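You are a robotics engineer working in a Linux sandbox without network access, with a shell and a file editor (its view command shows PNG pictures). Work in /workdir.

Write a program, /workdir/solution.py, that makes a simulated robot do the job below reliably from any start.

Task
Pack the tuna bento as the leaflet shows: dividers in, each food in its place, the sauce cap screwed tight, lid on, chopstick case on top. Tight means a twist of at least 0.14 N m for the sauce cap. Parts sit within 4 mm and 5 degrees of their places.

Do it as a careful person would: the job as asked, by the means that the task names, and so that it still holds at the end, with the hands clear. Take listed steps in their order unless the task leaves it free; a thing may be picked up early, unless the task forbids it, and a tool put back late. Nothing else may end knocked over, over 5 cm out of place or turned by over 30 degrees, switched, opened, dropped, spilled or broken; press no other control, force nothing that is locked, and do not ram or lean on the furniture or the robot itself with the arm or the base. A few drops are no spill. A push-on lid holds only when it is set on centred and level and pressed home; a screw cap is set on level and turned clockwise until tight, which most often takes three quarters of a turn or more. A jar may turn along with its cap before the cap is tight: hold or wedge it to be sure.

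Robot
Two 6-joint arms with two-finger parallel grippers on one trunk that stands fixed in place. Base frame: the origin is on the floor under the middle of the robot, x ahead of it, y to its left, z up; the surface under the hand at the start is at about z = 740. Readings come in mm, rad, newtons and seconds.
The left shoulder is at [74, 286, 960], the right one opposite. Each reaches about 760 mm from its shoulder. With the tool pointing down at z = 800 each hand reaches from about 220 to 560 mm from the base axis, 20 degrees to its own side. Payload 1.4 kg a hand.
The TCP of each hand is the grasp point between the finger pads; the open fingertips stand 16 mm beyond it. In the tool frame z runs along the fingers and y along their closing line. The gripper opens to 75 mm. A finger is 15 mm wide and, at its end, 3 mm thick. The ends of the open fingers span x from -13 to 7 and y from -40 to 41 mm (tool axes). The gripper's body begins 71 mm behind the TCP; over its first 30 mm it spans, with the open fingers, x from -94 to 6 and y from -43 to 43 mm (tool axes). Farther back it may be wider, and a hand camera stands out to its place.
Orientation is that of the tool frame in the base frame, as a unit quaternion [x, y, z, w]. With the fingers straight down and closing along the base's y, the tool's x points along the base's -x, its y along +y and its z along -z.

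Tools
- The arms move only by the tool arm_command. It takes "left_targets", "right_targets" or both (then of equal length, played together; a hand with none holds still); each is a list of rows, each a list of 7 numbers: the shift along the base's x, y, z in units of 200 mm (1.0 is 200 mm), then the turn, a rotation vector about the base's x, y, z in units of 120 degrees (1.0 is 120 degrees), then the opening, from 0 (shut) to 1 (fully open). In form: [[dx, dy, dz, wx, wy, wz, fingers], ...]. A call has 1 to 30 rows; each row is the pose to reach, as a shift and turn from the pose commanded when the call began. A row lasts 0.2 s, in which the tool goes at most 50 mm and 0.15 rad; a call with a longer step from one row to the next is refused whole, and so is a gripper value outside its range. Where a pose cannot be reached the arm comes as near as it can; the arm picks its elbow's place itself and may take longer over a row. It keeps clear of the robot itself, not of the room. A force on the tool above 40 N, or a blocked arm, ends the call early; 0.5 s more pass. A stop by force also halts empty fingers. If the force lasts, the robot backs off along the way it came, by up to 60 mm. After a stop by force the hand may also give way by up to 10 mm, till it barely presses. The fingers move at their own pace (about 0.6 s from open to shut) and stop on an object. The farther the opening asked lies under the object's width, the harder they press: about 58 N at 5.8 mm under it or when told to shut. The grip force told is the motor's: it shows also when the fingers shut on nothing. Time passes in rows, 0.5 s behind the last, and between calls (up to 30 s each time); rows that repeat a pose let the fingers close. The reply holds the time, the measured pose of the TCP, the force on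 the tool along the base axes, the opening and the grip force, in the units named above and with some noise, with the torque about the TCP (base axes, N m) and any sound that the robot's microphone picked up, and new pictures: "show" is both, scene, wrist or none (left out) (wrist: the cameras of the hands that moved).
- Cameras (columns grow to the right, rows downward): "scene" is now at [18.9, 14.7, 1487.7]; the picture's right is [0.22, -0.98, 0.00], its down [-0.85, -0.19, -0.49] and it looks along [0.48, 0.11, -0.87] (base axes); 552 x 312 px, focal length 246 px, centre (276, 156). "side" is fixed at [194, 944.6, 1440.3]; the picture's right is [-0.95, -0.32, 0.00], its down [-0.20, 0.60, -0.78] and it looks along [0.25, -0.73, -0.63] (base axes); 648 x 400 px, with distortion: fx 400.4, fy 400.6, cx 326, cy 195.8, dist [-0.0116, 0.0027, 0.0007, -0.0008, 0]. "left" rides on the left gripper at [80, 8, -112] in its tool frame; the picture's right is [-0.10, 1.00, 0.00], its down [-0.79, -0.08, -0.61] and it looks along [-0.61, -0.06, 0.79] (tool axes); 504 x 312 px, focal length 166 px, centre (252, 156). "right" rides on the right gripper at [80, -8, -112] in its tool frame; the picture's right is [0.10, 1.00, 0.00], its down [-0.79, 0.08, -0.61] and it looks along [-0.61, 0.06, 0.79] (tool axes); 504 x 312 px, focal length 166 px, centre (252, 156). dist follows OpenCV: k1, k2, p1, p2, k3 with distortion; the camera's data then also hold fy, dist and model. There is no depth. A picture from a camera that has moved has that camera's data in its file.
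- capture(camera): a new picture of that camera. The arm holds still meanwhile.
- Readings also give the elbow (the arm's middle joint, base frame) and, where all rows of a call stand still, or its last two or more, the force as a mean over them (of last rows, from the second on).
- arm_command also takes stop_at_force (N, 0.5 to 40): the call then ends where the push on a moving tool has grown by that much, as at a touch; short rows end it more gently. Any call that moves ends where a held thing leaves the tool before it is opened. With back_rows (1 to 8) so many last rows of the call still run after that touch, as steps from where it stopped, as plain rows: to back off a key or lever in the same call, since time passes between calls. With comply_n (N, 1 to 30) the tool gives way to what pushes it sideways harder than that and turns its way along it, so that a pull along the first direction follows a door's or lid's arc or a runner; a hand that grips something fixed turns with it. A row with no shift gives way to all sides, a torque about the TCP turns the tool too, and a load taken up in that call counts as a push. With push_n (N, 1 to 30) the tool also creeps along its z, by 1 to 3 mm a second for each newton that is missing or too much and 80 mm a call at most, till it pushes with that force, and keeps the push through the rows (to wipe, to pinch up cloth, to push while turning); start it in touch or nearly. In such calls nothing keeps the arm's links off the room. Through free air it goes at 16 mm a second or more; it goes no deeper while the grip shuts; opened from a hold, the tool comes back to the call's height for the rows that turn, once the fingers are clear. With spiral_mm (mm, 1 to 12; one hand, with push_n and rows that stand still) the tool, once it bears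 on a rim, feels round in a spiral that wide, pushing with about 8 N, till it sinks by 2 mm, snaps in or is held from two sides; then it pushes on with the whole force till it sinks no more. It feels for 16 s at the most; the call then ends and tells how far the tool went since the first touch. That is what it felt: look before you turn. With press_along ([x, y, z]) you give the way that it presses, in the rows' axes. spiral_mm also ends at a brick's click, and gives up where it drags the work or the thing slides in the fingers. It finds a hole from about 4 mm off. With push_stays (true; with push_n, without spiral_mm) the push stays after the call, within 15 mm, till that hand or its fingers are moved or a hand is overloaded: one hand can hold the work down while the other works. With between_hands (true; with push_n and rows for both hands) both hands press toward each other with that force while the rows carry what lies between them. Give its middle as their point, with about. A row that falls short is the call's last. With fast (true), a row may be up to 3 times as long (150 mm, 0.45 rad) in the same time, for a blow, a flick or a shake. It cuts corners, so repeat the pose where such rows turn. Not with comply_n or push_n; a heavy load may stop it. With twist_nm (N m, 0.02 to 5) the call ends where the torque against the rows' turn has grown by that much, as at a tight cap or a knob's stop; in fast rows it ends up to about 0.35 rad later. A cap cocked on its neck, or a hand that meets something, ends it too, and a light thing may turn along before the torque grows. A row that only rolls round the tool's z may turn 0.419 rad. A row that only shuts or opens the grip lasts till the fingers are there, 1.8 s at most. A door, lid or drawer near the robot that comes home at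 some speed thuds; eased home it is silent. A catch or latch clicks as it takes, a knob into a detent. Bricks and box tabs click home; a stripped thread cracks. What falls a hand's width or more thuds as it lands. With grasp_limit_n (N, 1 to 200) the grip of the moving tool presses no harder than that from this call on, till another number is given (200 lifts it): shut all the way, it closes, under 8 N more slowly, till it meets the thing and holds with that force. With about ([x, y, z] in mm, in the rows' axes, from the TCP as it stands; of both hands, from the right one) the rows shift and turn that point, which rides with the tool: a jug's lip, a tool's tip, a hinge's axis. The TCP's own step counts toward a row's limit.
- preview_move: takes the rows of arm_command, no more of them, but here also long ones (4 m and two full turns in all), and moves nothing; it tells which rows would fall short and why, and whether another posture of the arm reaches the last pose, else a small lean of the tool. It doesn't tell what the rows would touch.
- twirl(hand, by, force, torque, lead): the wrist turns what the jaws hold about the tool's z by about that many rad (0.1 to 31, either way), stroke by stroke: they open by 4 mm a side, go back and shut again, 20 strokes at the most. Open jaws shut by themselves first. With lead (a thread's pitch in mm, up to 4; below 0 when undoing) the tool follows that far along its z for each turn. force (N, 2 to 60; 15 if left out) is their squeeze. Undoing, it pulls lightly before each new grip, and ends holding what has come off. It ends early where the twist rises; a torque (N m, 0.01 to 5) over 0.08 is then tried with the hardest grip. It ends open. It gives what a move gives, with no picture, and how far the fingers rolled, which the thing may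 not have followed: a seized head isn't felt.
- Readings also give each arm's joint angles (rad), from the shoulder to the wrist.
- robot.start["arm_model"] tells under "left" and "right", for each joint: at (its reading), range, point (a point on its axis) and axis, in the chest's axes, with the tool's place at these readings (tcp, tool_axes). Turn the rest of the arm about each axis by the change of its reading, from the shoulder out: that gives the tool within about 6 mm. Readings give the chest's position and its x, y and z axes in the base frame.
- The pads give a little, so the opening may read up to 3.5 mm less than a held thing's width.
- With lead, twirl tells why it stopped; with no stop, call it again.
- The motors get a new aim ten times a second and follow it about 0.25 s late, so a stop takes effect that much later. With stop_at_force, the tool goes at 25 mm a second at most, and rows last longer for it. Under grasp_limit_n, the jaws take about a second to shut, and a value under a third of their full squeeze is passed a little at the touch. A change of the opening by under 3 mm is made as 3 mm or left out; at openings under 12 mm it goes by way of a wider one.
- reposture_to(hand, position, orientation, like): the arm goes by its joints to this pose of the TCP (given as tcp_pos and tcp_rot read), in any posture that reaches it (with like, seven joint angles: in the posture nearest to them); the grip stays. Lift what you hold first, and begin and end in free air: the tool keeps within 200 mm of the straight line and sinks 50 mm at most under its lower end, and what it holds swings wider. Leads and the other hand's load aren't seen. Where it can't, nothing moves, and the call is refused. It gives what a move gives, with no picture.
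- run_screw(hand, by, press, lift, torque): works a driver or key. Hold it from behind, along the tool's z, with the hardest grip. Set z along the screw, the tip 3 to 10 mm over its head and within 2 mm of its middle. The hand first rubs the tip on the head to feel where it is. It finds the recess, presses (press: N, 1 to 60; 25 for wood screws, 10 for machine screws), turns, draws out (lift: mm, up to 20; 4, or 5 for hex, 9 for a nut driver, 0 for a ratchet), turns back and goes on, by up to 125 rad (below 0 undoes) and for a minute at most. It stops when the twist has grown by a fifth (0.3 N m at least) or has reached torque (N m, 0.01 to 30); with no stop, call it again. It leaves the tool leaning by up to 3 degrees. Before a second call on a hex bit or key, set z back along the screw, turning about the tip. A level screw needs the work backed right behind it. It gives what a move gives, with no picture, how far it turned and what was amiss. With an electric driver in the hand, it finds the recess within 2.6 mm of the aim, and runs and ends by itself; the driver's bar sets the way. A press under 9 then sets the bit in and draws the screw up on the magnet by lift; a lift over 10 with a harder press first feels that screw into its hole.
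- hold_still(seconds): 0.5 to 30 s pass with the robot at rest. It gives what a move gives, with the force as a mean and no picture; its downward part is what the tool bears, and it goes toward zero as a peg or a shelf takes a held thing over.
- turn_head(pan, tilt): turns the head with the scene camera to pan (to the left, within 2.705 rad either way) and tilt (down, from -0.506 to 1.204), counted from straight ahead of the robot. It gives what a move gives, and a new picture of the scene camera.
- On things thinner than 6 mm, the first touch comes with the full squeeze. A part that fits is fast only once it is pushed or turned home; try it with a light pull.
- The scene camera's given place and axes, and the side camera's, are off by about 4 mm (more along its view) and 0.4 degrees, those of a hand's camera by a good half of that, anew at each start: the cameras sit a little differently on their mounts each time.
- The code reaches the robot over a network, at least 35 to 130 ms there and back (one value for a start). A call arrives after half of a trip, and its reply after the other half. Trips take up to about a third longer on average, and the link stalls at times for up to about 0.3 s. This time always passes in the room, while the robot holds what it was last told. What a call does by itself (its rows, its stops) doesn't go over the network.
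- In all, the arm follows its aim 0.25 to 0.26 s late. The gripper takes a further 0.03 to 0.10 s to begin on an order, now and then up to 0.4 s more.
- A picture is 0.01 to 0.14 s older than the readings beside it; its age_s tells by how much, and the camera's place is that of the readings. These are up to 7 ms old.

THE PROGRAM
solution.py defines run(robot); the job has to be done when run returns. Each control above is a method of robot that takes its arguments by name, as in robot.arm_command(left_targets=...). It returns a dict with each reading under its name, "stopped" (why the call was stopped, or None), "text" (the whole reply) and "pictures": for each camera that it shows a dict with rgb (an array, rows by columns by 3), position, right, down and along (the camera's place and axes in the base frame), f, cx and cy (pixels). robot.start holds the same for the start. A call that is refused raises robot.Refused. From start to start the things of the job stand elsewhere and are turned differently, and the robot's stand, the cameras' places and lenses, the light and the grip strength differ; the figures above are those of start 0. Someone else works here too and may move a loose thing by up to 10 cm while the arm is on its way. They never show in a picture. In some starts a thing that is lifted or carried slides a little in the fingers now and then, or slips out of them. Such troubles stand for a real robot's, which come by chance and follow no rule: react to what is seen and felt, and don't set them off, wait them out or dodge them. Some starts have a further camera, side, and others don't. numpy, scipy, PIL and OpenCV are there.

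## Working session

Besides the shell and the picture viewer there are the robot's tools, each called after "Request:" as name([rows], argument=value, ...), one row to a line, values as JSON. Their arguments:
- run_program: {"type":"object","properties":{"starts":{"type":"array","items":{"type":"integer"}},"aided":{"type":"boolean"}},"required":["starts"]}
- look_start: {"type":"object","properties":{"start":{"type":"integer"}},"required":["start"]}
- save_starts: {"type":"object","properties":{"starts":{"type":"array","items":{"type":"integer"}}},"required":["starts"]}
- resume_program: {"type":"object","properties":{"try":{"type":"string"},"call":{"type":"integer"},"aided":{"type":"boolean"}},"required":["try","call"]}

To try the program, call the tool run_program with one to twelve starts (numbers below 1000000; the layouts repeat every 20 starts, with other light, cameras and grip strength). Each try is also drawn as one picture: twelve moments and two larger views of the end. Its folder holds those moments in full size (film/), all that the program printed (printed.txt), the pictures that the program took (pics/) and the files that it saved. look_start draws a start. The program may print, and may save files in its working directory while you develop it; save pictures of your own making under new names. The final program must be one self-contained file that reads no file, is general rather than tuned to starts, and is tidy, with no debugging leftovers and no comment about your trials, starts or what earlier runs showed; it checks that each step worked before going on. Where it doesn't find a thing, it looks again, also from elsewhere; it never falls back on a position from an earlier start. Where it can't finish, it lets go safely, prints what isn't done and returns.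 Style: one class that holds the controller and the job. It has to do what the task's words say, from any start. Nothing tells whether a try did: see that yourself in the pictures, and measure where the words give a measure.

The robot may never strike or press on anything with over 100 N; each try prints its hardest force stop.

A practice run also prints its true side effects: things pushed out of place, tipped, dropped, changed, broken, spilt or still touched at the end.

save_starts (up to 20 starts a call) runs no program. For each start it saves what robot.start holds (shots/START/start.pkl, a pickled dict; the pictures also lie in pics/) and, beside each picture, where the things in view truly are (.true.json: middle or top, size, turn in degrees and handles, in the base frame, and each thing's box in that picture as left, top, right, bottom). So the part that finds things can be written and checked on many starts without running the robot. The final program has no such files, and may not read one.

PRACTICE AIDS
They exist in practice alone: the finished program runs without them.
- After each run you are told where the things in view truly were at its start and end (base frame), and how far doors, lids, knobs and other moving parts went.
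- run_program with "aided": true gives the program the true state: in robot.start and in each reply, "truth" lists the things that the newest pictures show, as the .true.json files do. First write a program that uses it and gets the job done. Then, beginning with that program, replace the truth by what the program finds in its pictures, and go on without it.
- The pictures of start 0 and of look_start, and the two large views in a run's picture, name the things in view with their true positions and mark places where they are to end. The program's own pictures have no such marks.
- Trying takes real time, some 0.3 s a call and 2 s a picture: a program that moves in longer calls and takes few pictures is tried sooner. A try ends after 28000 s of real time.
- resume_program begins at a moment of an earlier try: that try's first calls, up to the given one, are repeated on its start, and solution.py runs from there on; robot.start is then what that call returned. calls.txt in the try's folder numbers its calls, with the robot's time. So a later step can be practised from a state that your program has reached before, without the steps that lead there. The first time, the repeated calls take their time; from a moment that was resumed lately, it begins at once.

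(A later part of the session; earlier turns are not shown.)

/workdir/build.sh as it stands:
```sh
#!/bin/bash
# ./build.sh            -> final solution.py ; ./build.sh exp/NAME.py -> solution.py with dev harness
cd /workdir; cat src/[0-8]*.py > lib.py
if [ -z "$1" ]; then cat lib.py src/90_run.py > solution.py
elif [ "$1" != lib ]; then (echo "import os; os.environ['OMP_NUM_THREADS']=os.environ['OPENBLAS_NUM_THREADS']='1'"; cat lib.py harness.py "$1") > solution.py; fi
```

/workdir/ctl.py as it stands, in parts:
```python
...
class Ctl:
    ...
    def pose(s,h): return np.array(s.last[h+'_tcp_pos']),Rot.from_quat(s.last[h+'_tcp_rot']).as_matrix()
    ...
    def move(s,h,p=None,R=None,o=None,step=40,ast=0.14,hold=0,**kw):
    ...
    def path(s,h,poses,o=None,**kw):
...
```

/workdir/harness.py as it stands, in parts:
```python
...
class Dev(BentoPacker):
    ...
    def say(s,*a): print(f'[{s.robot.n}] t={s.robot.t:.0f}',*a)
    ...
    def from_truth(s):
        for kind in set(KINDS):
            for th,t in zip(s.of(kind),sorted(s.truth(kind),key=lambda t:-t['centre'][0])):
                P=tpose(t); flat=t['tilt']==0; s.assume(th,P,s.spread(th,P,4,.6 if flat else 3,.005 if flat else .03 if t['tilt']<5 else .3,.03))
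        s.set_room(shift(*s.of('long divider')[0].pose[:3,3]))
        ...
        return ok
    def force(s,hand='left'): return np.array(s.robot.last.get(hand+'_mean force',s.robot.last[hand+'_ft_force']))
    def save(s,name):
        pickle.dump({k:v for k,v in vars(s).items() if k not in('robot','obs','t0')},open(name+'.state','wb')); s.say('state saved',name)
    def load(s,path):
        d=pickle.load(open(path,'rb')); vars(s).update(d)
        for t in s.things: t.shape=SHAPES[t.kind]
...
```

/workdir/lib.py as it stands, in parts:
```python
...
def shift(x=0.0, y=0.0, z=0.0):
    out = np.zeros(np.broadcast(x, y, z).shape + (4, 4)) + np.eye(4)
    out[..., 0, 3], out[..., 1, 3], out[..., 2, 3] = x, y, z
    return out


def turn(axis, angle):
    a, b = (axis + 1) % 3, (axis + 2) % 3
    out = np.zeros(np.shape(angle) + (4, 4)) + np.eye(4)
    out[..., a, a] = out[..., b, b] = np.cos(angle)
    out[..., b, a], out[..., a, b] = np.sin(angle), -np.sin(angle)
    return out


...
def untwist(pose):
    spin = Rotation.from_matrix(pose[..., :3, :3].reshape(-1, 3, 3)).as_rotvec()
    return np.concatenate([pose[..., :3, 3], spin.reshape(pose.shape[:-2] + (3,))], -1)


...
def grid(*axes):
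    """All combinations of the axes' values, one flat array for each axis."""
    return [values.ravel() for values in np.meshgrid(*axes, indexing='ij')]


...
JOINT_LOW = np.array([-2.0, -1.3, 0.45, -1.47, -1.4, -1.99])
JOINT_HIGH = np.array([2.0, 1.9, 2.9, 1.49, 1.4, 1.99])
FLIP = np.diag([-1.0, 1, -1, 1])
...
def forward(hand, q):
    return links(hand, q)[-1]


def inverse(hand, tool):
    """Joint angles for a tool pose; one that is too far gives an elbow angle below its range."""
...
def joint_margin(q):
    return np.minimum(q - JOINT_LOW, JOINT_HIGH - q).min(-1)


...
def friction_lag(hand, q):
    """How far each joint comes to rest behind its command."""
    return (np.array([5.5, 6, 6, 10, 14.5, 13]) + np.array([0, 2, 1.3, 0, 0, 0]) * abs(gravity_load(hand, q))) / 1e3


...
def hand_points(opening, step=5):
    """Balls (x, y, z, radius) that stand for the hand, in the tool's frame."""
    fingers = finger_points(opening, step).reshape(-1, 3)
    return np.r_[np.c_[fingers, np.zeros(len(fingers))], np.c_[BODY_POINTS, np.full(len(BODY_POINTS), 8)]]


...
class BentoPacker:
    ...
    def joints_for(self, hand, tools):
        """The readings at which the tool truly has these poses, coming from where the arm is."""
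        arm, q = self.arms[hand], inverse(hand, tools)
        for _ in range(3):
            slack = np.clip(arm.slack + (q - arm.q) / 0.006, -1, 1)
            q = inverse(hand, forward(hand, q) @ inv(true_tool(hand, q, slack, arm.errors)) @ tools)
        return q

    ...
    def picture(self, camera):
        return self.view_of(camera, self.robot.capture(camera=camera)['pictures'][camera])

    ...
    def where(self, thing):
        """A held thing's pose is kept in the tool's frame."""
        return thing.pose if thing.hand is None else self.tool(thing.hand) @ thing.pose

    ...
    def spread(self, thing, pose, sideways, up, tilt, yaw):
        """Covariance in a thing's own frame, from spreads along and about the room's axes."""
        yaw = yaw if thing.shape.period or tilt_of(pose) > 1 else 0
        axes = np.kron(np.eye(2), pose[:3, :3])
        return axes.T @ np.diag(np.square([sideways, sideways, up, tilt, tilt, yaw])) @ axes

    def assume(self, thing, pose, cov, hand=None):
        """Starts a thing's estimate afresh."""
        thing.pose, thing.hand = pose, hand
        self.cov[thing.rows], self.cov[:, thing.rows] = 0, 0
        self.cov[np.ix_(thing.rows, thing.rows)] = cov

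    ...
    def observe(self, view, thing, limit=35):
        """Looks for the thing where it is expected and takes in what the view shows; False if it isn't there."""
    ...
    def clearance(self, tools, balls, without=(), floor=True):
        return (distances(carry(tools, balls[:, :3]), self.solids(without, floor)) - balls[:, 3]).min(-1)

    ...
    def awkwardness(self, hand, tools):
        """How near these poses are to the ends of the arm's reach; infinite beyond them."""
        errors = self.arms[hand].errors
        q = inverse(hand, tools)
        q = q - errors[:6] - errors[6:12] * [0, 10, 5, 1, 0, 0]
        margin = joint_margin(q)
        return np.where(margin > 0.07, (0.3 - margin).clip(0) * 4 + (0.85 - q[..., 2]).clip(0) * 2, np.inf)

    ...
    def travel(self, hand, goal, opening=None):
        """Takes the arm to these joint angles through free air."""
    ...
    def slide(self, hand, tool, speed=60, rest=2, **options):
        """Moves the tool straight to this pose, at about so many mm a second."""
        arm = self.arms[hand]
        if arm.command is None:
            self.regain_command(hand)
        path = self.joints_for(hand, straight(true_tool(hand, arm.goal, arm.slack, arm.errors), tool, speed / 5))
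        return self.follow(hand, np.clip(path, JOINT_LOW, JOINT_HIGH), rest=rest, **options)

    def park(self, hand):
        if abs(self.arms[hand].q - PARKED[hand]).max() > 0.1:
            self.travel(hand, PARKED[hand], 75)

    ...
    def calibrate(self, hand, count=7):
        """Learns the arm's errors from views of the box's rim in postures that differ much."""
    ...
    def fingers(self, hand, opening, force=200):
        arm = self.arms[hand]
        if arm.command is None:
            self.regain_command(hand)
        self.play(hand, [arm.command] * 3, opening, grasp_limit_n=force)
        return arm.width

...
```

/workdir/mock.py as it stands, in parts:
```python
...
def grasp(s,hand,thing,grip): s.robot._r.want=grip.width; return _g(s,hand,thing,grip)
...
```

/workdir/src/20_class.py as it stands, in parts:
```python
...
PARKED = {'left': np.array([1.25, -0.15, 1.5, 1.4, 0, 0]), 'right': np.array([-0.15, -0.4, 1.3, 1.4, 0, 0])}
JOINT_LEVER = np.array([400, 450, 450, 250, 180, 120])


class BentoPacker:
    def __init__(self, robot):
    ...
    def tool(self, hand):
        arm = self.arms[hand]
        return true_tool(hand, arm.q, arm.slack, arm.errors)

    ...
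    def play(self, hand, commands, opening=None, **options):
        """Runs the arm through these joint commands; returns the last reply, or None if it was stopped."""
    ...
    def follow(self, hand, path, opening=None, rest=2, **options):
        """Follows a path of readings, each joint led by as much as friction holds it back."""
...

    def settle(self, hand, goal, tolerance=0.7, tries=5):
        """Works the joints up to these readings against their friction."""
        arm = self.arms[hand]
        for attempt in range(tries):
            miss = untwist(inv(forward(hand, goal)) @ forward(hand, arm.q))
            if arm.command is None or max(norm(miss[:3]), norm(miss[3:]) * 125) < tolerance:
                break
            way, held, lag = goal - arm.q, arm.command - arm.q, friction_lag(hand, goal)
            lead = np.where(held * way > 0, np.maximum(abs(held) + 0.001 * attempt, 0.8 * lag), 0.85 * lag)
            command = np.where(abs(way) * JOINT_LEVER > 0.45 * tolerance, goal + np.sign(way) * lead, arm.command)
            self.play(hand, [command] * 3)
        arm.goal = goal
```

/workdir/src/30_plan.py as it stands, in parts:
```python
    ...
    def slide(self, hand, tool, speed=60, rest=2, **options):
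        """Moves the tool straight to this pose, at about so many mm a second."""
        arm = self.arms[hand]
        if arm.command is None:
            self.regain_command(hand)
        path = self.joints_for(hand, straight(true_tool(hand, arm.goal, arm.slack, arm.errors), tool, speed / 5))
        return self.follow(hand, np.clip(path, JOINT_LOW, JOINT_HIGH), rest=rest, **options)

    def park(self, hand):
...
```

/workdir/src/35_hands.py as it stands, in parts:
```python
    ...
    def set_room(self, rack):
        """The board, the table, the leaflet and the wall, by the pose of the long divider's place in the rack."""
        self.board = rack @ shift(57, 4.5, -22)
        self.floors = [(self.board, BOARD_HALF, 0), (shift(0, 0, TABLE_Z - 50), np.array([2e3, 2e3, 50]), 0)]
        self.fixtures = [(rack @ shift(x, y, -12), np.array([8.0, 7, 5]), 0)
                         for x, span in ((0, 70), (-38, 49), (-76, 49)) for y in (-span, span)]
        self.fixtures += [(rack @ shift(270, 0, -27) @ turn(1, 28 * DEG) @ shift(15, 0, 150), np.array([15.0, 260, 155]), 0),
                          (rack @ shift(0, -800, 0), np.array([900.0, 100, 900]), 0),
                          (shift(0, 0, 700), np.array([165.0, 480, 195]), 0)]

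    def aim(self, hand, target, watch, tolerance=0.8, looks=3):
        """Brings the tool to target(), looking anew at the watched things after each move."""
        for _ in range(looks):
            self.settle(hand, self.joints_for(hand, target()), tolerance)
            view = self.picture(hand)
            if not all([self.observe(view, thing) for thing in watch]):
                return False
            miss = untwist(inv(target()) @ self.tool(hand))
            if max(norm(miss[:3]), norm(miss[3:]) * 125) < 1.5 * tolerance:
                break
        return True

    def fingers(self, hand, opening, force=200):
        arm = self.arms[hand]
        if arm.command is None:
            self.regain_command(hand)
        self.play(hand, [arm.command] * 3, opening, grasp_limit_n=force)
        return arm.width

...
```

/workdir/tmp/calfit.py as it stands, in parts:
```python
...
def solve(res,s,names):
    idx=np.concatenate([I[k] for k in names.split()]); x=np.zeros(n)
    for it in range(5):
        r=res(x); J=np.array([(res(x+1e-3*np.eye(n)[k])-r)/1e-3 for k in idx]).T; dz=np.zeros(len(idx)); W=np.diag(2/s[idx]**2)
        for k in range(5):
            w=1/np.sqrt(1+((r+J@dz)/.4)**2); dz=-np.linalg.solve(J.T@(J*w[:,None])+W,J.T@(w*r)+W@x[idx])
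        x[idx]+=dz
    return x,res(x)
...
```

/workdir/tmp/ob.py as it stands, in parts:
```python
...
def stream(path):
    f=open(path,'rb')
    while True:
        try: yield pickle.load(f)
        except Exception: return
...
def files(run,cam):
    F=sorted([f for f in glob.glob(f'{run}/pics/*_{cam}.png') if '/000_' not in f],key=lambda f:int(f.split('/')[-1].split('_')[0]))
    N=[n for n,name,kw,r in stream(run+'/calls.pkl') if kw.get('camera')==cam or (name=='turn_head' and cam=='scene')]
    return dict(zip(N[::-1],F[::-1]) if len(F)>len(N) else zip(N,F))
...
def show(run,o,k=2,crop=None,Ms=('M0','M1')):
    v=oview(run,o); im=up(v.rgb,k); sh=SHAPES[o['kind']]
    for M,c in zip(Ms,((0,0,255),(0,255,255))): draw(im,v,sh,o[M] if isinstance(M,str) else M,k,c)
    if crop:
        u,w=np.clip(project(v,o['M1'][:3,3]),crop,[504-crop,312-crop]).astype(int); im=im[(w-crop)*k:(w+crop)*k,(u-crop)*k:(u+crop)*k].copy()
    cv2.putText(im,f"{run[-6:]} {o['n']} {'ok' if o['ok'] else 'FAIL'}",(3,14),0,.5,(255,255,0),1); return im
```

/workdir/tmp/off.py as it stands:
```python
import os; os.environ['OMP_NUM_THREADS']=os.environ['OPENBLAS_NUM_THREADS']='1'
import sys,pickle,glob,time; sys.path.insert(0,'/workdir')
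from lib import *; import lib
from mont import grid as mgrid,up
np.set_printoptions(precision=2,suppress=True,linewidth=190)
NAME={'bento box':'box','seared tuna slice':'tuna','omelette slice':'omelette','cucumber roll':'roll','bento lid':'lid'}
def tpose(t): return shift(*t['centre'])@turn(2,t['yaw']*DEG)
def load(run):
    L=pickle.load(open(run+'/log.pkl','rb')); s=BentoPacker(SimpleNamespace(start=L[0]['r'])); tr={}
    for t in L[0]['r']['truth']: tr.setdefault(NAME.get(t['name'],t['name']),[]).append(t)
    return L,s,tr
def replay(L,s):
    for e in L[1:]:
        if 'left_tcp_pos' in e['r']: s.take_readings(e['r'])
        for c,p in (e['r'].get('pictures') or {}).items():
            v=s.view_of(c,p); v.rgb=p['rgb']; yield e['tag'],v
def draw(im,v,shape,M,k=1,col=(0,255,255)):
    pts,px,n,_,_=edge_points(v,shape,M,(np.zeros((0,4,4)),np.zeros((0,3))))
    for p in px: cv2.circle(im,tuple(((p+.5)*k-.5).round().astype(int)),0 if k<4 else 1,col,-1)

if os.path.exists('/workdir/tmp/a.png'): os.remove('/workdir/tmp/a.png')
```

```bash
cd /workdir; python - <<'E'
import re
p='src/20_class.py'; s=open(p).read()
a=s.index('    def settle(self'); 
s=s[:a]+'''    def miss(self, hand, target):
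        return untwist(inv(self.tool(hand)) @ target)

    def settle(self, hand, target, tolerance, tries=6):
        """Works the tool up to this pose against the joints' friction, moving as few joints as will do."""
        arm, tolerance = self.arms[hand], np.array(tolerance)
        for _ in range(tries):
            miss = self.miss(hand, target) / tolerance
            if arm.command is None or abs(miss).max() < 1:
                break
            slopes = (untwist(inv(forward(hand, arm.q)) @ forward(hand, arm.q + 1e-5 * np.eye(6))) / tolerance).T * 1e5
            some = slopes * JOINT_CHOICES[:, None]
            ways = np.linalg.solve(np.swapaxes(some, 1, 2) @ some + 400 * np.eye(6), (miss @ some)[..., None])[..., 0]
            jolt = JOINT_CHOICES @ (norm(slopes, axis=0) * JOINT_JOLT)**2
            way = ways[np.argmin(((ways @ slopes.T - miss)**2).sum(1) + 0.4 * jolt)]
            sign = np.sign(way)
            lead = np.maximum(friction_lag(hand, arm.q) + arm.errors[12:18] * (1 - sign * arm.slack) + abs(way),
                              sign * (arm.command - arm.q) + np.maximum(0.002, 0.6 * abs(way)))
            self.play(hand, [np.where(sign, arm.q + sign * lead, arm.command)] * 3)
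        arm.goal = arm.q

'''
s=s.replace("JOINT_LEVER = np.array([400, 450, 450, 250, 180, 120])\n","JOINT_LEVER = np.array([400, 450, 450, 250, 180, 120])\nJOINT_JOLT = np.array([2, 5, 5, 4, 2.5, 2.5]) / 1e3\nJOINT_CHOICES = np.c_[tuple(grid(*[[0, 1]] * 6))][1:]\n")
open(p,'w').write(s)
p='src/35_hands.py'; s=open(p).read()
a=s.index('    def aim(self'); b=s.index('    def fingers')
s=s[:a]+'''    def aim(self, hand, target, watch, tolerance, looks=3):
        """Brings the tool to target(), looking anew at the watched things after each move."""
        for _ in range(looks):
            self.settle(hand, target(), tolerance)
            view = self.picture(hand)
            if not all([self.observe(view, thing) for thing in watch]):
                return False
            if abs(self.miss(hand, target()) / tolerance).max() < 1.3:
                break
        return True

'''+s[b:]
s=s.replace("""                          (shift(0, 0, 700), np.array([165.0, 480, 195]), 0)]
""","""                          (shift(0, 0, 700), np.array([165.0, 480, 195]), 0)]
        self.fixtures += [(shift(x, y, 900), np.array([radius, radius, height]), radius)
                          for x, y, radius, height in ((60, 300, 75.0, 140), (60, -300, 75.0, 140), (0, 0, 60.0, 700))]
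""")
open(p,'w').write(s)
p='src/30_plan.py'; s=open(p).read()
s=s.replace("""        return self.follow(hand, np.clip(path, JOINT_LOW, JOINT_HIGH), rest=rest, **options)
""","""        if joint_margin(path[-1]) < -0.01:
            return None
        return self.follow(hand, np.clip(path, JOINT_LOW, JOINT_HIGH), rest=rest, **options)
""")
open(p,'w').write(s)
E
python - <<'E'
import pickle
PC=pickle.load(open('/workdir/tmp/potcap.pkl','rb')); print(PC)
E
sed -n '/== start 1 /,/== start 2 /p' tmp/summ.txt | cut -c1-100 | tail -4
```

```text
{0: {'cap': array([ 335., -344.,  755.]), 'pot': array([437., -56., 766.])}, 2: {'cap': array([ 265., -304.,  755.]), 'pot': array([ 225., -108.,  766.])}, 3: {'cap': array([ 435., -116.,  755.]), 'pot': array([335., -30., 766.])}, 5: {'cap': array([ 321., -156.,  755.]), 'pot': array([ 315., -220.,  766.])}, 6: {'cap': array([388.,  10., 755.]), 'pot': array([378., -62., 766.])}, 7: {'cap': array([322.,  57., 755.]), 'pot': array([ 290., -177.,  766.])}, 9: {'cap': array([ 335., -278.,  755.]), 'pot': array([637., -82., 766.])}, 11: {'cap': array([ 531., -250.,  755.]), 'pot': array([ 415., -320.,  766.])}, 13: {'cap': array([259., -96., 755.]), 'pot': array([ 253., -174.,  766.])}, 16: {'cap': array([ 219., -132.,  755.]), 'pot': array([ 347., -214.,  766.])}, 18: {'cap': array([339.,  18., 755.]), 'pot': array([ 325., -300.,  766.])}, 19: {'cap': array([ 277., -280.,  755.]), 'pot': array([581., -82., 766.])}}
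    seared tuna slice [456.0, -175.0, 758.0] [22.0, 44.0, 16.0] -3.0 0 [750.0, 766.0] 
    short divider [267.0, 170.0, 767.0] [164.0, 5.0, 34.0] -90.0 0 [750.0, 784.0] 
    short divider [305.0, 170.0, 767.0] [164.0, 5.0, 34.0] -90.0 0 [750.0, 784.0] 
== start 2 ['scene', 'right', 'left', 'side'] [266.2, 64.8, 978.1] [331.2, -213.3, 976.7] [0.3, 0.1,
```

Request:
look_start(start=61)

```text
t: 0.0
left_tcp_pos: [304.4, 131.1, 977.7]
left_tcp_rot: [0.009, 1.0, -0.007, -0.002]
left_ft_force: [-0.3, -0.1, 0.3]
left_torque: [0.0, 0.03, 0.01]
left_width: 74.9
left_grip_force: 0.1
left_joint angles: [0.525, 0.236, 0.0, 1.571, 1.332, 1.557, 0.508]
left_elbow: [131.0, 259.0, 1217.1]
right_tcp_pos: [299.8, -141.3, 976.6]
right_tcp_rot: [-0.007, 1.0, 0.006, -0.005]
right_ft_force: [0.1, -0.3, -0.2]
right_torque: [0.0, -0.03, 0.04]
right_width: 74.9
right_grip_force: 0.1
right_joint angles: [0.504, 0.206, 0.0, 1.613, 1.326, 1.555, 0.49]
right_elbow: [125.1, -264.0, 1218.0]
chest position: [-0.1, 0.0, 960.0]
chest axes: [[1.0, -0.0002, 0.0], [0.0002, 1.0, 0.0], [0.0, 0.0, 1.0]]
head pan, tilt: [0.274, 1.107]
pictures: runs/015_start61/pics/000_scene.png, runs/015_start61/pics/000_right.png, runs/015_start61/pics/000_left.png, runs/015_start61/pics/000_side.png
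```

```bash
cd /workdir; grep -n "def settle" -A 20 src/20_class.py | head -30; grep -n "JOINT_JOLT\|JOINT_CHOICES" src/*.py; grep -n "fixtures +=" -A2 src/35_hands.py; grep -n "joint_margin(path" src/30_plan.py; ls runs/015_start61/pics
```

```text
129:    def settle(self, hand, target, tolerance, tries=6):
130-        """Works the tool up to this pose against the joints' friction, moving as few joints as will do."""
131-        arm, tolerance = self.arms[hand], np.array(tolerance)
132-        for _ in range(tries):
133-            miss = self.miss(hand, target) / tolerance
134-            if arm.command is None or abs(miss).max() < 1:
135-                break
136-            slopes = (untwist(inv(forward(hand, arm.q)) @ forward(hand, arm.q + 1e-5 * np.eye(6))) / tolerance).T * 1e5
137-            some = slopes * JOINT_CHOICES[:, None]
138-            ways = np.linalg.solve(np.swapaxes(some, 1, 2) @ some + 400 * np.eye(6), (miss @ some)[..., None])[..., 0]
139-            jolt = JOINT_CHOICES @ (norm(slopes, axis=0) * JOINT_JOLT)**2
140-            way = ways[np.argmin(((ways @ slopes.T - miss)**2).sum(1) + 0.4 * jolt)]
141-            sign = np.sign(way)
142-            lead = np.maximum(friction_lag(hand, arm.q) + arm.errors[12:18] * (1 - sign * arm.slack) + abs(way),
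143-                              sign * (arm.command - arm.q) + np.maximum(0.002, 0.6 * abs(way)))
144-            self.play(hand, [np.where(sign, arm.q + sign * lead, arm.command)] * 3)
145-        arm.goal = arm.q
146-
src/20_class.py:7:JOINT_JOLT = np.array([2, 5, 5, 4, 2.5, 2.5]) / 1e3
src/20_class.py:8:JOINT_CHOICES = np.c_[tuple(grid(*[[0, 1]] * 6))][1:]
src/20_class.py:137:            some = slopes * JOINT_CHOICES[:, None]
src/20_class.py:139:            jolt = JOINT_CHOICES @ (norm(slopes, axis=0) * JOINT_JOLT)**2
9:        self.fixtures += [(rack @ shift(270, 0, -27) @ turn(1, 28 * DEG) @ shift(15, 0, 150), np.array([15.0, 260, 155]), 0),
10-                          (rack @ shift(0, -800, 0), np.array([900.0, 100, 900]), 0),
11-                          (shift(0, 0, 700), np.array([165.0, 480, 195]), 0)]
12:        self.fixtures += [(shift(x, y, 900), np.array([radius, radius, height]), radius)
13-                          for x, y, radius, height in ((60, 300, 75.0, 140), (60, -300, 75.0, 140), (0, 0, 60.0, 700))]
14-
75:        if joint_margin(path[-1]) < -0.01:
000_left.json
000_left.png
000_right.json
000_right.png
000_scene.json
000_scene.png
000_side.json
000_side.png
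```

View /workdir/runs/015_start61/pics/000_right.png

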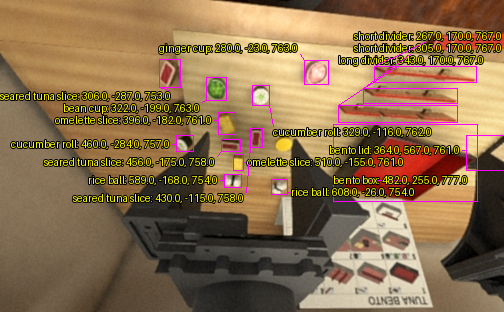

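```bash
cd /workdir; cat > exp/e2.py <<'E'
def grips(s,h,th,z):
    G=np.array([turn(2,a)@shift(z=z)@FLIP for a in np.arange(0,6.28,.3)])
    P=shift(*th.pose[:3,3])
    c=s.awkwardness(h,P@G)+(8-s.clearance(P@G,hand_points(56),[th],False)).clip(0)+abs(inverse(h,P@G)[:,5])*.1
    return inv(th.pose)@P@G[c.argmin()]
TOL=(1.2,1.2,1.5,.02,.02,.03)
def experiment(s):
    s.from_truth(); h='right'; s.park('left'); s.calibrate(h); s.quiet=True
    PC=pickle.load(open('/workdir/tmp/potcap.pkl','rb')); lay=min(PC,key=lambda n:norm(np.array(pickle.load(open('/workdir/tmp/truths.pkl','rb'))[n][1]['centre'])-s.robot.start['truth'][1]['centre']))
    s.say('layout',lay)
    for k,th in(('pot',s.pot),('cap',s.cap)):
        P=shift(*PC[lay][k]); s.assume(th,P,s.spread(th,P,6,2,.003,0))
    for th in(s.pot,s.cap):
        g=grips(s,h,th,0); s.travel(h,s.joints_for(h,th.pose@g@shift(z=-80)),75); s.say(th.kind,s.observe(s.picture(h),th),th.pose[:3,3])
        for d in((0,0,-40),(-30,0,-40),(70,0,-45)):
            s.travel(h,s.joints_for(h,th.pose@g@shift(*d)),75); s.say(th.kind,s.observe(s.picture(h),th),th.pose[:3,3])
        T=th.pose@g@turn(1,-.6)@shift(z=-45)
        if np.isfinite(s.awkwardness(h,T)): s.travel(h,s.joints_for(h,T),75); s.say('oblique',s.observe(s.picture(h),th),th.pose[:3,3])
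    for z in(3,27):
        g=grips(s,h,s.pot,z); s.travel(h,s.joints_for(h,s.pot.pose@g@shift(z=-45)),56); s.slide(h,s.pot.pose@g); n=s.robot.n; s.aim(h,lambda:s.pot.pose@g,[s.pot],TOL)
        s.say('pot width at',z,s.fingers(h,0,10),s.robot.last[h+'_grip_force'],s.robot.n-n); s.picture(h); s.fingers(h,56); s.slide(h,s.pot.pose@g@shift(z=-45))
    g=grips(s,h,s.cap,12.5); s.travel(h,s.joints_for(h,s.cap.pose@g@shift(z=-45)),56); s.slide(h,s.cap.pose@g); s.aim(h,lambda:s.cap.pose@g,[s.cap],TOL)
    s.say('cap',s.grasp(h,s.cap,SimpleNamespace(pose=g,width=40,force=30,wobble=(.01,.02,0))),s.arms[h].width); s.picture(h)
    s.slide(h,shift(z=60)@s.tool(h)); s.say(s.observe(s.picture(h),s.cap),s.cap.pose[:3,3]); s.save('cap')
E
./build.sh exp/e2.py; python mock.py 5 | tail -12
```

```text
[29] t=59 cap True [ 321. -156.  755.]
[31] t=62 cap True [ 321. -156.  755.]
[33] t=64 cap True [ 321. -156.  755.]
[35] t=67 cap True [ 321. -156.  755.]
[38] t=75 oblique True [ 321. -156.  755.]
[42] t=84 pot width at 3 0 0.1 2
[49] t=92 pot width at 27 0 0.1 2
[56] t=101 cap True 40
[59] t=103 True [-0.1  0.  12.5]
[59] t=103 state saved cap
[59] t=103 end; real 2 cpu 2
== start 5: sim 103 s, cpu 2 s
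```

Request:
run_program(starts=[25,23], aided=true)

```text
start 25: the program ran to its end; ended at 119 s after 61 calls; force stops 0; side effects: none; picture: runs/016_start25/film.png
truly, at the start (base frame, mm): bento box middle [636.0, 55.0, 775.0], turned -81.0 degrees; long divider middle [443.0, 70.0, 767.0], turned -90.0 degrees; bento lid middle [483.0, 439.0, 761.0], turned 9.0 degrees; short divider middle [405.0, 70.0, 767.0], turned -90.0 degrees; short divider middle [367.0, 70.0, 767.0], turned -90.0 degrees; rice ball middle [610.0, -161.0, 764.0], turned 117.0 degrees; omelette slice middle [637.0, -243.0, 761.0], turned -17.0 degrees; cucumber roll middle [367.0, -297.0, 762.0], turned 114.0 degrees; rice ball middle [687.0, -306.0, 760.0], turned 68.0 degrees; omelette slice middle [610.0, -315.0, 761.0], turned -90.0 degrees; cucumber roll middle [645.0, -381.0, 758.0], turned 115.0 degrees; seared tuna slice middle [373.0, -55.0, 758.0], turned -73.0 degrees; seared tuna slice middle [530.0, -215.0, 758.0], turned -90.0 degrees; seared tuna slice middle [531.0, -306.0, 758.0], turned -148.0 degrees; bean cup middle [487.0, -108.0, 763.0], turned -155.0 degrees; ginger cup middle [437.0, -385.0, 758.0], turned 140.0 degrees
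truly, at the end (base frame, mm): bento box middle [636.0, 55.0, 775.0], turned -81.0 degrees; long divider middle [443.0, 70.0, 767.0], turned -90.0 degrees; bento lid middle [483.0, 439.0, 761.0], turned 9.0 degrees; short divider middle [405.0, 70.0, 767.0], turned -90.0 degrees; short divider middle [367.0, 70.0, 767.0], turned -90.0 degrees; rice ball middle [610.0, -161.0, 764.0], turned 117.0 degrees; omelette slice middle [637.0, -243.0, 761.0], turned -17.0 degrees; cucumber roll middle [367.0, -297.0, 762.0], turned 114.0 degrees; rice ball middle [687.0, -306.0, 760.0], turned 68.0 degrees; omelette slice middle [610.0, -315.0, 761.0], turned -90.0 degrees; cucumber roll middle [645.0, -381.0, 758.0], turned 115.0 degrees; seared tuna slice middle [373.0, -55.0, 758.0], turned -73.0 degrees; seared tuna slice middle [530.0, -215.0, 758.0], turned -90.0 degrees; seared tuna slice middle [531.0, -306.0, 758.0], turned -148.0 degrees; bean cup middle [487.0, -108.0, 763.0], turned -155.0 degrees; ginger cup middle [437.0, -385.0, 758.0], turned 140.0 degrees
[5] t=12  see box  [-11.1 -12.2 -14.4  -3.9  -1.7   2.8]
[7] t=15  see box  [-3.8  3.7  2.6  0.1  0.5  0.5]
[10] t=23  see box  [-1.8 -2.2 -3.9 -0.2  0.1  0.3]
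[13] t=31  see box  [ 0.7  0.1  2.7 -0.  -0.1  0.1]
[15] t=37  see box  [-1.3 -2.1 -0.7 -0.2  0.1  0.1]
[17] t=42  see box  [ 1.2 -0.8 -1.9 -0.1  0.  -0. ]
[19] t=45  see box  [-0.3 -0.2  0.7  0.   0.2 -0. ]
[19] t=45 layout 13
[21] t=49  see pot  FAILED
[21] t=49 pot False [ 253. -174.  766.]
[23] t=51  see pot  FAILED
[23] t=51 pot False [ 253. -174.  766.]
[25] t=53  see pot  FAILED
[25] t=53 pot False [ 253. -174.  766.]
[27] t=57  see pot  FAILED
[27] t=57 pot False [ 253. -174.  766.]
[29] t=63  see pot  FAILED
[29] t=63 oblique False [ 253. -174.  766.]
[31] t=69  see cap  FAILED
[31] t=69 cap False [259. -96. 755.]
[33] t=71  see cap  FAILED
[33] t=71 cap False [259. -96. 755.]
[35] t=73  see cap  FAILED
[35] t=73 cap False [259. -96. 755.]
[37] t=75  see cap  FAILED
[37] t=75 cap False [259. -96. 755.]
[40] t=83  see cap  FAILED
[40] t=83 oblique False [259. -96. 755.]
[43] t=91  see pot  FAILED
[44] t=95 pot width at 3 0.0 11.5 2
[50] t=102  see pot  FAILED
[51] t=106 pot width at 27 0.0 20.0 2
[57] t=114  see cap  FAILED
[58] t=117 cap False 0.0
[61] t=119  see cap  FAILED
[61] t=119 False [259. -96. 755.]
[61] t=119 state saved cap
[61] t=119 end; real 65 cpu 3

start 23: the program ran to its end; ended at 109 s after 60 calls; force stops 0; side effects: none; picture: runs/016_start23/film.png
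truly, at the start (base frame, mm): bento box middle [562.0, 216.0, 777.0], turned -90.0 degrees; long divider middle [435.0, 217.0, 767.0], turned -90.0 degrees; bento lid middle [524.0, 598.0, 761.0], turned 168.0 degrees; short divider middle [397.0, 218.0, 767.0], turned -90.0 degrees; short divider middle [359.0, 218.0, 767.0], turned -90.0 degrees; rice ball middle [689.0, -12.0, 755.0], turned -10.0 degrees; omelette slice middle [615.0, -102.0, 761.0], turned -64.0 degrees; cucumber roll middle [338.0, -105.0, 762.0], turned -167.0 degrees; rice ball middle [636.0, -213.0, 764.0], turned 129.0 degrees; omelette slice middle [560.0, -201.0, 761.0], turned 59.0 degrees; cucumber roll middle [447.0, -34.0, 762.0], turned 105.0 degrees; seared tuna slice middle [399.0, -112.0, 758.0], turned -176.0 degrees; seared tuna slice middle [519.0, -68.0, 758.0], turned -90.0 degrees; seared tuna slice middle [504.0, -127.0, 758.0], turned 145.0 degrees; bean cup middle [360.0, 77.0, 763.0], turned -26.0 degrees; ginger cup middle [390.0, -193.0, 763.0], turned 129.0 degrees
truly, at the end (base frame, mm): bento box middle [562.0, 216.0, 777.0], turned -90.0 degrees; long divider middle [435.0, 217.0, 767.0], turned -90.0 degrees; bento lid middle [524.0, 598.0, 761.0], turned 168.0 degrees; short divider middle [397.0, 218.0, 767.0], turned -90.0 degrees; short divider middle [359.0, 218.0, 767.0], turned -90.0 degrees; rice ball middle [689.0, -12.0, 755.0], turned -10.0 degrees; omelette slice middle [615.0, -102.0, 761.0], turned -64.0 degrees; cucumber roll middle [338.0, -105.0, 762.0], turned -167.0 degrees; rice ball middle [636.0, -213.0, 764.0], turned 129.0 degrees; omelette slice middle [560.0, -201.0, 761.0], turned 59.0 degrees; cucumber roll middle [447.0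, -34.0, 762.0], turned 105.0 degrees; seared tuna slice middle [399.0, -112.0, 758.0], turned -176.0 degrees; seared tuna slice middle [519.0, -68.0, 758.0], turned -90.0 degrees; seared tuna slice middle [504.0, -127.0, 758.0], turned 145.0 degrees; bean cup middle [360.0, 77.0, 763.0], turned -26.0 degrees; ginger cup middle [390.0, -193.0, 763.0], turned 129.0 degrees
[5] t=12  see box  [-12.6  -5.8  -1.4   1.1  -1.4   1.9]
[7] t=15  see box  [-2.9  1.7  2.1 -0.1  0.5  0.2]
[10] t=23  see box  [-2.4 -6.9 -3.5  0.2  0.1 -0. ]
[12] t=26  see box  [-0.6  0.2  3.1 -0.1  0.4 -0.1]
[14] t=30  see box  [ 0.3 -1.8 -3.  -0.2 -0.1  0. ]
[16] t=33  see box  [-0.1 -1.2 -0.2 -0.1 -0.1 -0.1]
[18] t=39  see box  [ 0.4 -1.  -0.3  0.  -0.2  0. ]
[18] t=39 layout 18
[20] t=45  see pot  FAILED
[20] t=45 pot False [ 325. -300.  766.]
[22] t=47  see pot  FAILED
[22] t=47 pot False [ 325. -300.  766.]
[24] t=49  see pot  FAILED
[24] t=49 pot False [ 325. -300.  766.]
[26] t=55  see pot  FAILED
[26] t=55 pot False [ 325. -300.  766.]
[28] t=58  see cap  FAILED
[28] t=58 cap False [339.  18. 755.]
[30] t=60  see cap  FAILED
[30] t=60 cap False [339.  18. 755.]
[32] t=62  see cap  FAILED
[32] t=62 cap False [339.  18. 755.]
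[34] t=65  see cap  FAILED
[34] t=65 cap False [339.  18. 755.]
[36] t=69  see cap  FAILED
[36] t=69 oblique False [339.  18. 755.]
[42] t=79  see pot  FAILED
[43] t=83 pot width at 3 0.0 30.5 5
[49] t=90  see pot  FAILED
[50] t=95 pot width at 27 0.0 2.9 2
[56] t=103  see cap  FAILED
[57] t=106.6 arm_command {'heard': 'thud'}
[57] t=107 cap False 0.2
[60] t=109  see cap  FAILED
[60] t=109 False [339.  18. 755.]
[60] t=109 state saved cap
[60] t=109 end; real 69 cpu 3
```

```bash
cd /workdir; sed -n '/== start 3 /,/== start 4 /p' tmp/summ.txt | cut -c1-70 | grep -i "tuna\|cup\|roll"; python - <<'E'
import sys; sys.path.insert(0,'tmp')
from ob import *
for n,name,kw,r in stream('runs/016_start23/calls.pkl'):
    if n==57: print(r['text'][:900])
E
```

```text
    bean cup [360.0, 77.0, 763.0] [35.0, 35.0, 26.0] -26.0 0 [750.0, 7
    cucumber roll [338.0, -105.0, 762.0] [32.0, 32.0, 24.0] -167.0 0 [
    cucumber roll [447.0, -34.0, 762.0] [32.0, 32.0, 24.0] 105.0 0 [75
    ginger cup [390.0, -193.0, 763.0] [35.0, 35.0, 26.0] 129.0 0 [750.
    seared tuna slice [399.0, -112.0, 758.0] [22.0, 44.0, 16.0] -176.0
    seared tuna slice [504.0, -127.0, 758.0] [22.0, 44.0, 16.0] 145.0 
    seared tuna slice [519.0, -68.0, 758.0] [22.0, 44.0, 16.0] -90.0 0
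t: 106.6
left_tcp_pos: [136.7, 544.3, 1098.6]
left_tcp_rot: [-0.574, 0.794, 0.122, 0.161]
left_ft_force: [0.2, 0.5, 0.6]
left_mean force: [0.43, 0.77, 0.16]
left_torque: [0.04, -0.04, -0.03]
left_width: 75.0
left_grip_force: 0.1
left_joint angles: [-1.262, -0.162, 0.0, 1.496, 1.401, 1.574, -0.012]
left_elbow: [52.9, 277.9, 1221.1]
right_tcp_pos: [338.5, 20.2, 769.5]
right_tcp_rot: [-0.467, 0.884, -0.005, 0.005]
right_ft_force: [0.8, 0.6, 4.2]
right_mean force: [-0.56, -0.13, 4.21]
right_torque: [-0.03, -0.02, -0.01]
right_width: 0.2
right_grip_force: 0.7
right_joint angles: [0.871, 0.958, 0.0, 1.267, 0.911, 1.585, -0.101]
right_elbow: [212.0, -119.2, 1112.0]
right joints allow a turn about the tool's z of: [2.269, -1.92]
chest position: [-0.1, -0.0, 960.0]
chest axes: [[1.0, 0.0, 0.0001], [0.0, 1.0, 0.0], [-0.0001, 0.0, 1.0]]
head pan, tilt: [0.347, 1.066]
heard: thud
```

View /workdir/runs/016_start23/film.png

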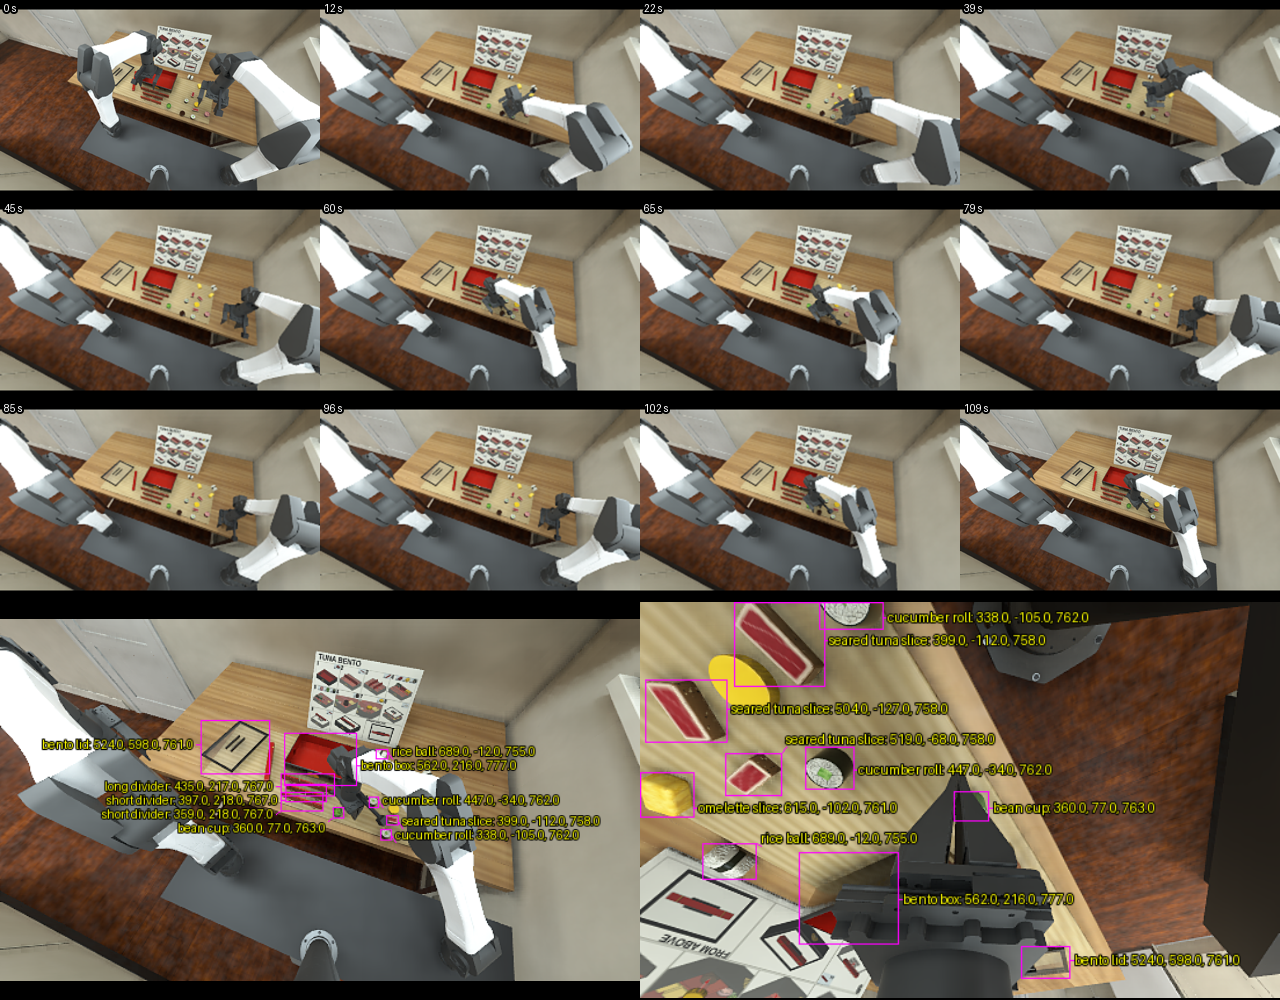

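```bash
cd /workdir; python - <<'E'
import sys; sys.path.insert(0,'tmp')
from ob import *
F=files('runs/016_start23','right'); ims=[cv2.imread(F[n])[...,::-1].copy() for n in (28,34,56,60)]
mgrid(ims,2)
E
```

```text
(no output)
```

View /workdir/tmp/a.png

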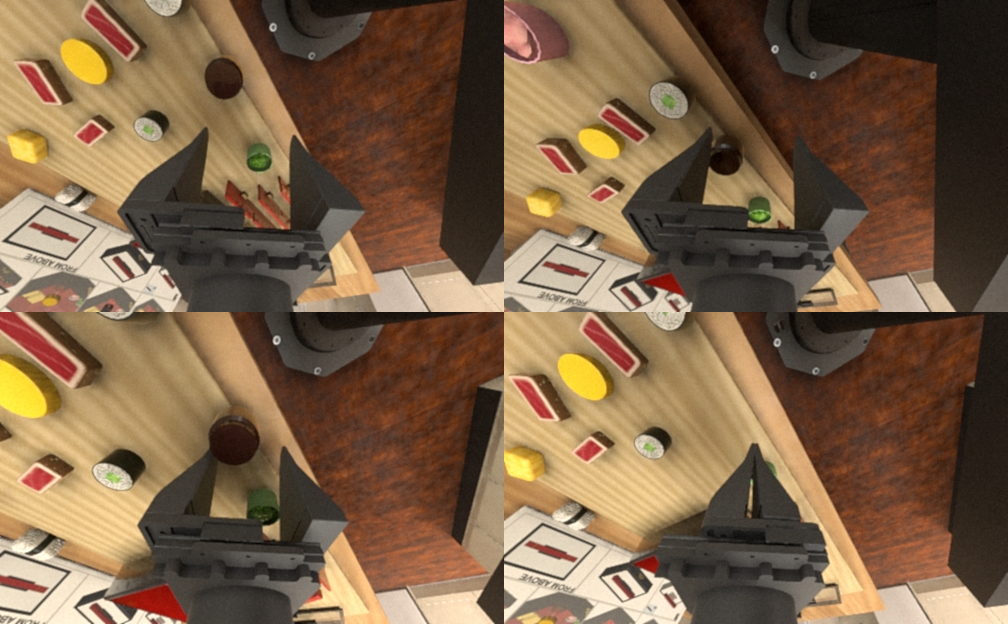

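```bash
cd /workdir
python - <<'E'
s=open('harness.py').read()
s=s.replace("    def force(s,","""    def layout(s):
        T=pickle.load(open('/workdir/tmp/truths.pkl','rb')); box=lambda L:np.array([t['centre'] for t in L if t['name']=='bento box'][0])
        return min(range(20),key=lambda n:norm(box(T[n])-box(s.robot.start['truth'])))
    def force(s,""")
open('harness.py','w').write(s)
s=open('exp/e2.py').read()
a=s.index('lay=min'); b=s.index('\n',a)
s=s[:a]+'lay=s.layout()'+s[b:]
s=s.replace("s.quiet=True","").replace("s.from_truth();","s.from_truth(); s.quiet=True;")
open('exp/e2.py','w').write(s)
E
./build.sh exp/e2.py; python mock.py 5 6| grep -i "layout\|==\|error"
```

```text
[19] t=42 layout 5
== start 5: sim 103 s, cpu 2 s
[18] t=44 layout 6
== start 6: sim 105 s, cpu 1 s
```

Request:
run_program(starts=[25,26], aided=true)

```text
start 25: the program ran to its end; ended at 131 s after 79 calls; force stops 0; side effects: bento cap is still touched; picture: runs/017_start25/film.png
truly, at the start (base frame, mm): bento box middle [636.0, 55.0, 775.0], turned -81.0 degrees; long divider middle [443.0, 70.0, 767.0], turned -90.0 degrees; bento lid middle [483.0, 439.0, 761.0], turned 9.0 degrees; short divider middle [405.0, 70.0, 767.0], turned -90.0 degrees; short divider middle [367.0, 70.0, 767.0], turned -90.0 degrees; rice ball middle [610.0, -161.0, 764.0], turned 117.0 degrees; omelette slice middle [637.0, -243.0, 761.0], turned -17.0 degrees; cucumber roll middle [367.0, -297.0, 762.0], turned 114.0 degrees; rice ball middle [687.0, -306.0, 760.0], turned 68.0 degrees; omelette slice middle [610.0, -315.0, 761.0], turned -90.0 degrees; cucumber roll middle [645.0, -381.0, 758.0], turned 115.0 degrees; seared tuna slice middle [373.0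, -55.0, 758.0], turned -73.0 degrees; seared tuna slice middle [530.0, -215.0, 758.0], turned -90.0 degrees; seared tuna slice middle [531.0, -306.0, 758.0], turned -148.0 degrees; bean cup middle [487.0, -108.0, 763.0], turned -155.0 degrees; ginger cup middle [437.0, -385.0, 758.0], turned 140.0 degrees
truly, at the end (base frame, mm): bento box middle [637.0, 55.0, 775.0], turned -81.0 degrees; long divider middle [443.0, 70.0, 767.0], turned -90.0 degrees; bento lid middle [483.0, 439.0, 761.0], turned 9.0 degrees; short divider middle [405.0, 70.0, 767.0], turned -90.0 degrees; short divider middle [367.0, 70.0, 767.0], turned -90.0 degrees; rice ball middle [610.0, -161.0, 764.0], turned 117.0 degrees; omelette slice middle [637.0, -243.0, 761.0], turned -17.0 degrees; cucumber roll middle [367.0, -297.0, 762.0], turned 114.0 degrees; rice ball middle [688.0, -306.0, 760.0], turned 68.0 degrees; omelette slice middle [610.0, -315.0, 761.0], turned -90.0 degrees; cucumber roll middle [645.0, -381.0, 758.0], turned 115.0 degrees; seared tuna slice middle [373.0, -55.0, 758.0], turned -73.0 degrees; seared tuna slice middle [530.0, -215.0, 758.0], turned -90.0 degrees; seared tuna slice middle [531.0, -306.0, 758.0], turned -148.0 degrees; bean cup middle [487.0, -108.0, 763.0], turned -155.0 degrees; ginger cup middle [437.0, -385.0, 758.0], turned 139.0 degrees
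[19] t=45 layout 5
[21] t=50  see pot  FAILED
[21] t=50 pot False [ 315. -220.  766.]
[23] t=52  see pot  FAILED
[23] t=52 pot False [ 315. -220.  766.]
[25] t=54  see pot  FAILED
[25] t=54 pot False [ 315. -220.  766.]
[27] t=60  see pot  FAILED
[27] t=60 pot False [ 315. -220.  766.]
[29] t=63 cap True [ 324.1 -151.1  754.2]
[31] t=64 cap True [ 324.5 -150.8  753.7]
[33] t=66 cap True [ 324.3 -151.5  753.6]
[35] t=70 cap True [ 324.2 -151.9  753.6]
[37] t=76 oblique True [ 324.3 -151.4  752.4]
[41] t=85  see pot  FAILED
[42] t=87 pot width at 3 35.0 12.4 3
[48] t=94  see pot  FAILED
[49] t=98 pot width at 27 0.0 0.0 2
[76] t=129 cap True 38.8
[79] t=131 True [-3.6 -0.2 12.3]
[79] t=131 state saved cap
[79] t=131 end; real 114 cpu 3

start 26: the program ran to its end; ended at 118 s after 74 calls; force stops 0; side effects: bento cap is still touched; picture: runs/017_start26/film.png
truly, at the start (base frame, mm): bento box middle [565.0, 139.0, 777.0], turned -91.0 degrees; long divider middle [438.0, 140.0, 767.0], turned -91.0 degrees; bento lid middle [603.0, 518.0, 761.0], turned 32.0 degrees; short divider middle [400.0, 140.0, 767.0], turned -91.0 degrees; short divider middle [362.0, 141.0, 767.0], turned -91.0 degrees; rice ball middle [677.0, -285.0, 760.0], turned -68.0 degrees; omelette slice middle [496.0, -279.0, 761.0], turned -54.0 degrees; cucumber roll middle [488.0, -116.0, 762.0], turned -118.0 degrees; rice ball middle [694.0, 53.0, 754.0], turned 68.0 degrees; omelette slice middle [603.0, -273.0, 761.0], turned 148.0 degrees; cucumber roll middle [309.0, -259.0, 755.0], turned 85.0 degrees; seared tuna slice middle [501.0, -53.0, 758.0], turned -125.0 degrees; seared tuna slice middle [614.0, -195.0, 758.0], turned 66.0 degrees; seared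 tuna slice middle [546.0, -171.0, 758.0], turned -4.0 degrees; bean cup middle [358.0, -192.0, 763.0], turned -67.0 degrees; ginger cup middle [400.0, -262.0, 763.0], turned -169.0 degrees
truly, at the end (base frame, mm): bento box middle [565.0, 139.0, 777.0], turned -91.0 degrees; long divider middle [440.0, 140.0, 767.0], turned -91.0 degrees; bento lid middle [603.0, 518.0, 761.0], turned 32.0 degrees; short divider middle [400.0, 141.0, 767.0], turned -90.0 degrees; short divider middle [362.0, 141.0, 767.0], turned -91.0 degrees; rice ball middle [677.0, -285.0, 760.0], turned -68.0 degrees; omelette slice middle [496.0, -279.0, 761.0], turned -54.0 degrees; cucumber roll middle [488.0, -116.0, 762.0], turned -118.0 degrees; rice ball middle [694.0, 53.0, 754.0], turned 68.0 degrees; omelette slice middle [603.0, -273.0, 761.0], turned 148.0 degrees; cucumber roll middle [309.0, -259.0, 755.0], turned 85.0 degrees; seared tuna slice middle [501.0, -53.0, 758.0], turned -125.0 degrees; seared tuna slice middle [614.0, -195.0, 758.0], turned 66.0 degrees; seared tuna slice middle [545.0, -171.0, 758.0], turned -4.0 degrees; bean cup middle [358.0, -192.0, 763.0], turned -67.0 degrees; ginger cup middle [400.0, -262.0, 763.0], turned -169.0 degrees
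[17] t=38 layout 6
[19] t=43  see pot  FAILED
[19] t=43 pot False [378. -62. 766.]
[21] t=45  see pot  FAILED
[21] t=45 pot False [378. -62. 766.]
[23] t=47  see pot  FAILED
[23] t=47 pot False [378. -62. 766.]
[25] t=50 pot True [370.8 -62.2 762.9]
[27] t=53 oblique True [371.1 -61.8 762.6]
[29] t=58 cap True [383.2   9.8 753.9]
[31] t=60 cap True [382.4  10.2 752.9]
[33] t=62 cap True [382.4  10.3 752.5]
[35] t=66 cap True [382.4  10.4 752.2]
[37] t=70 oblique True [381.7  10.6 751.7]
[40] t=77  see pot  FAILED
[41] t=80 pot width at 3 36.0 9.4 2
[50] t=92 pot width at 27 32.1 13.1 4
[71] t=115 cap True 38.1
[74] t=117 True [-0.8 -0.  12.3]
[74] t=117 state saved cap
[74] t=117 end; real 120 cpu 3
```

```bash
cd /workdir; python - <<'E'
import sys; sys.path.insert(0,'tmp')
from ob import *
ims=[]
for run in ('runs/017_start25','runs/017_start26'):
    O=[o for o in stream(run+'/obs.pkl') if o['kind']=='pot'][:6]
    ims+=[show(run,o,3,36,()) for o in O]
for run in ('runs/017_start25','runs/017_start26'):
    O=[o for o in stream(run+'/obs.pkl') if o['kind']=='cap']
    ims+=[show(run,o,3,36,('M1',)) for o in O[:5]+O[-1:]]
mgrid(ims,6)
E
```

```text
(no output)
```

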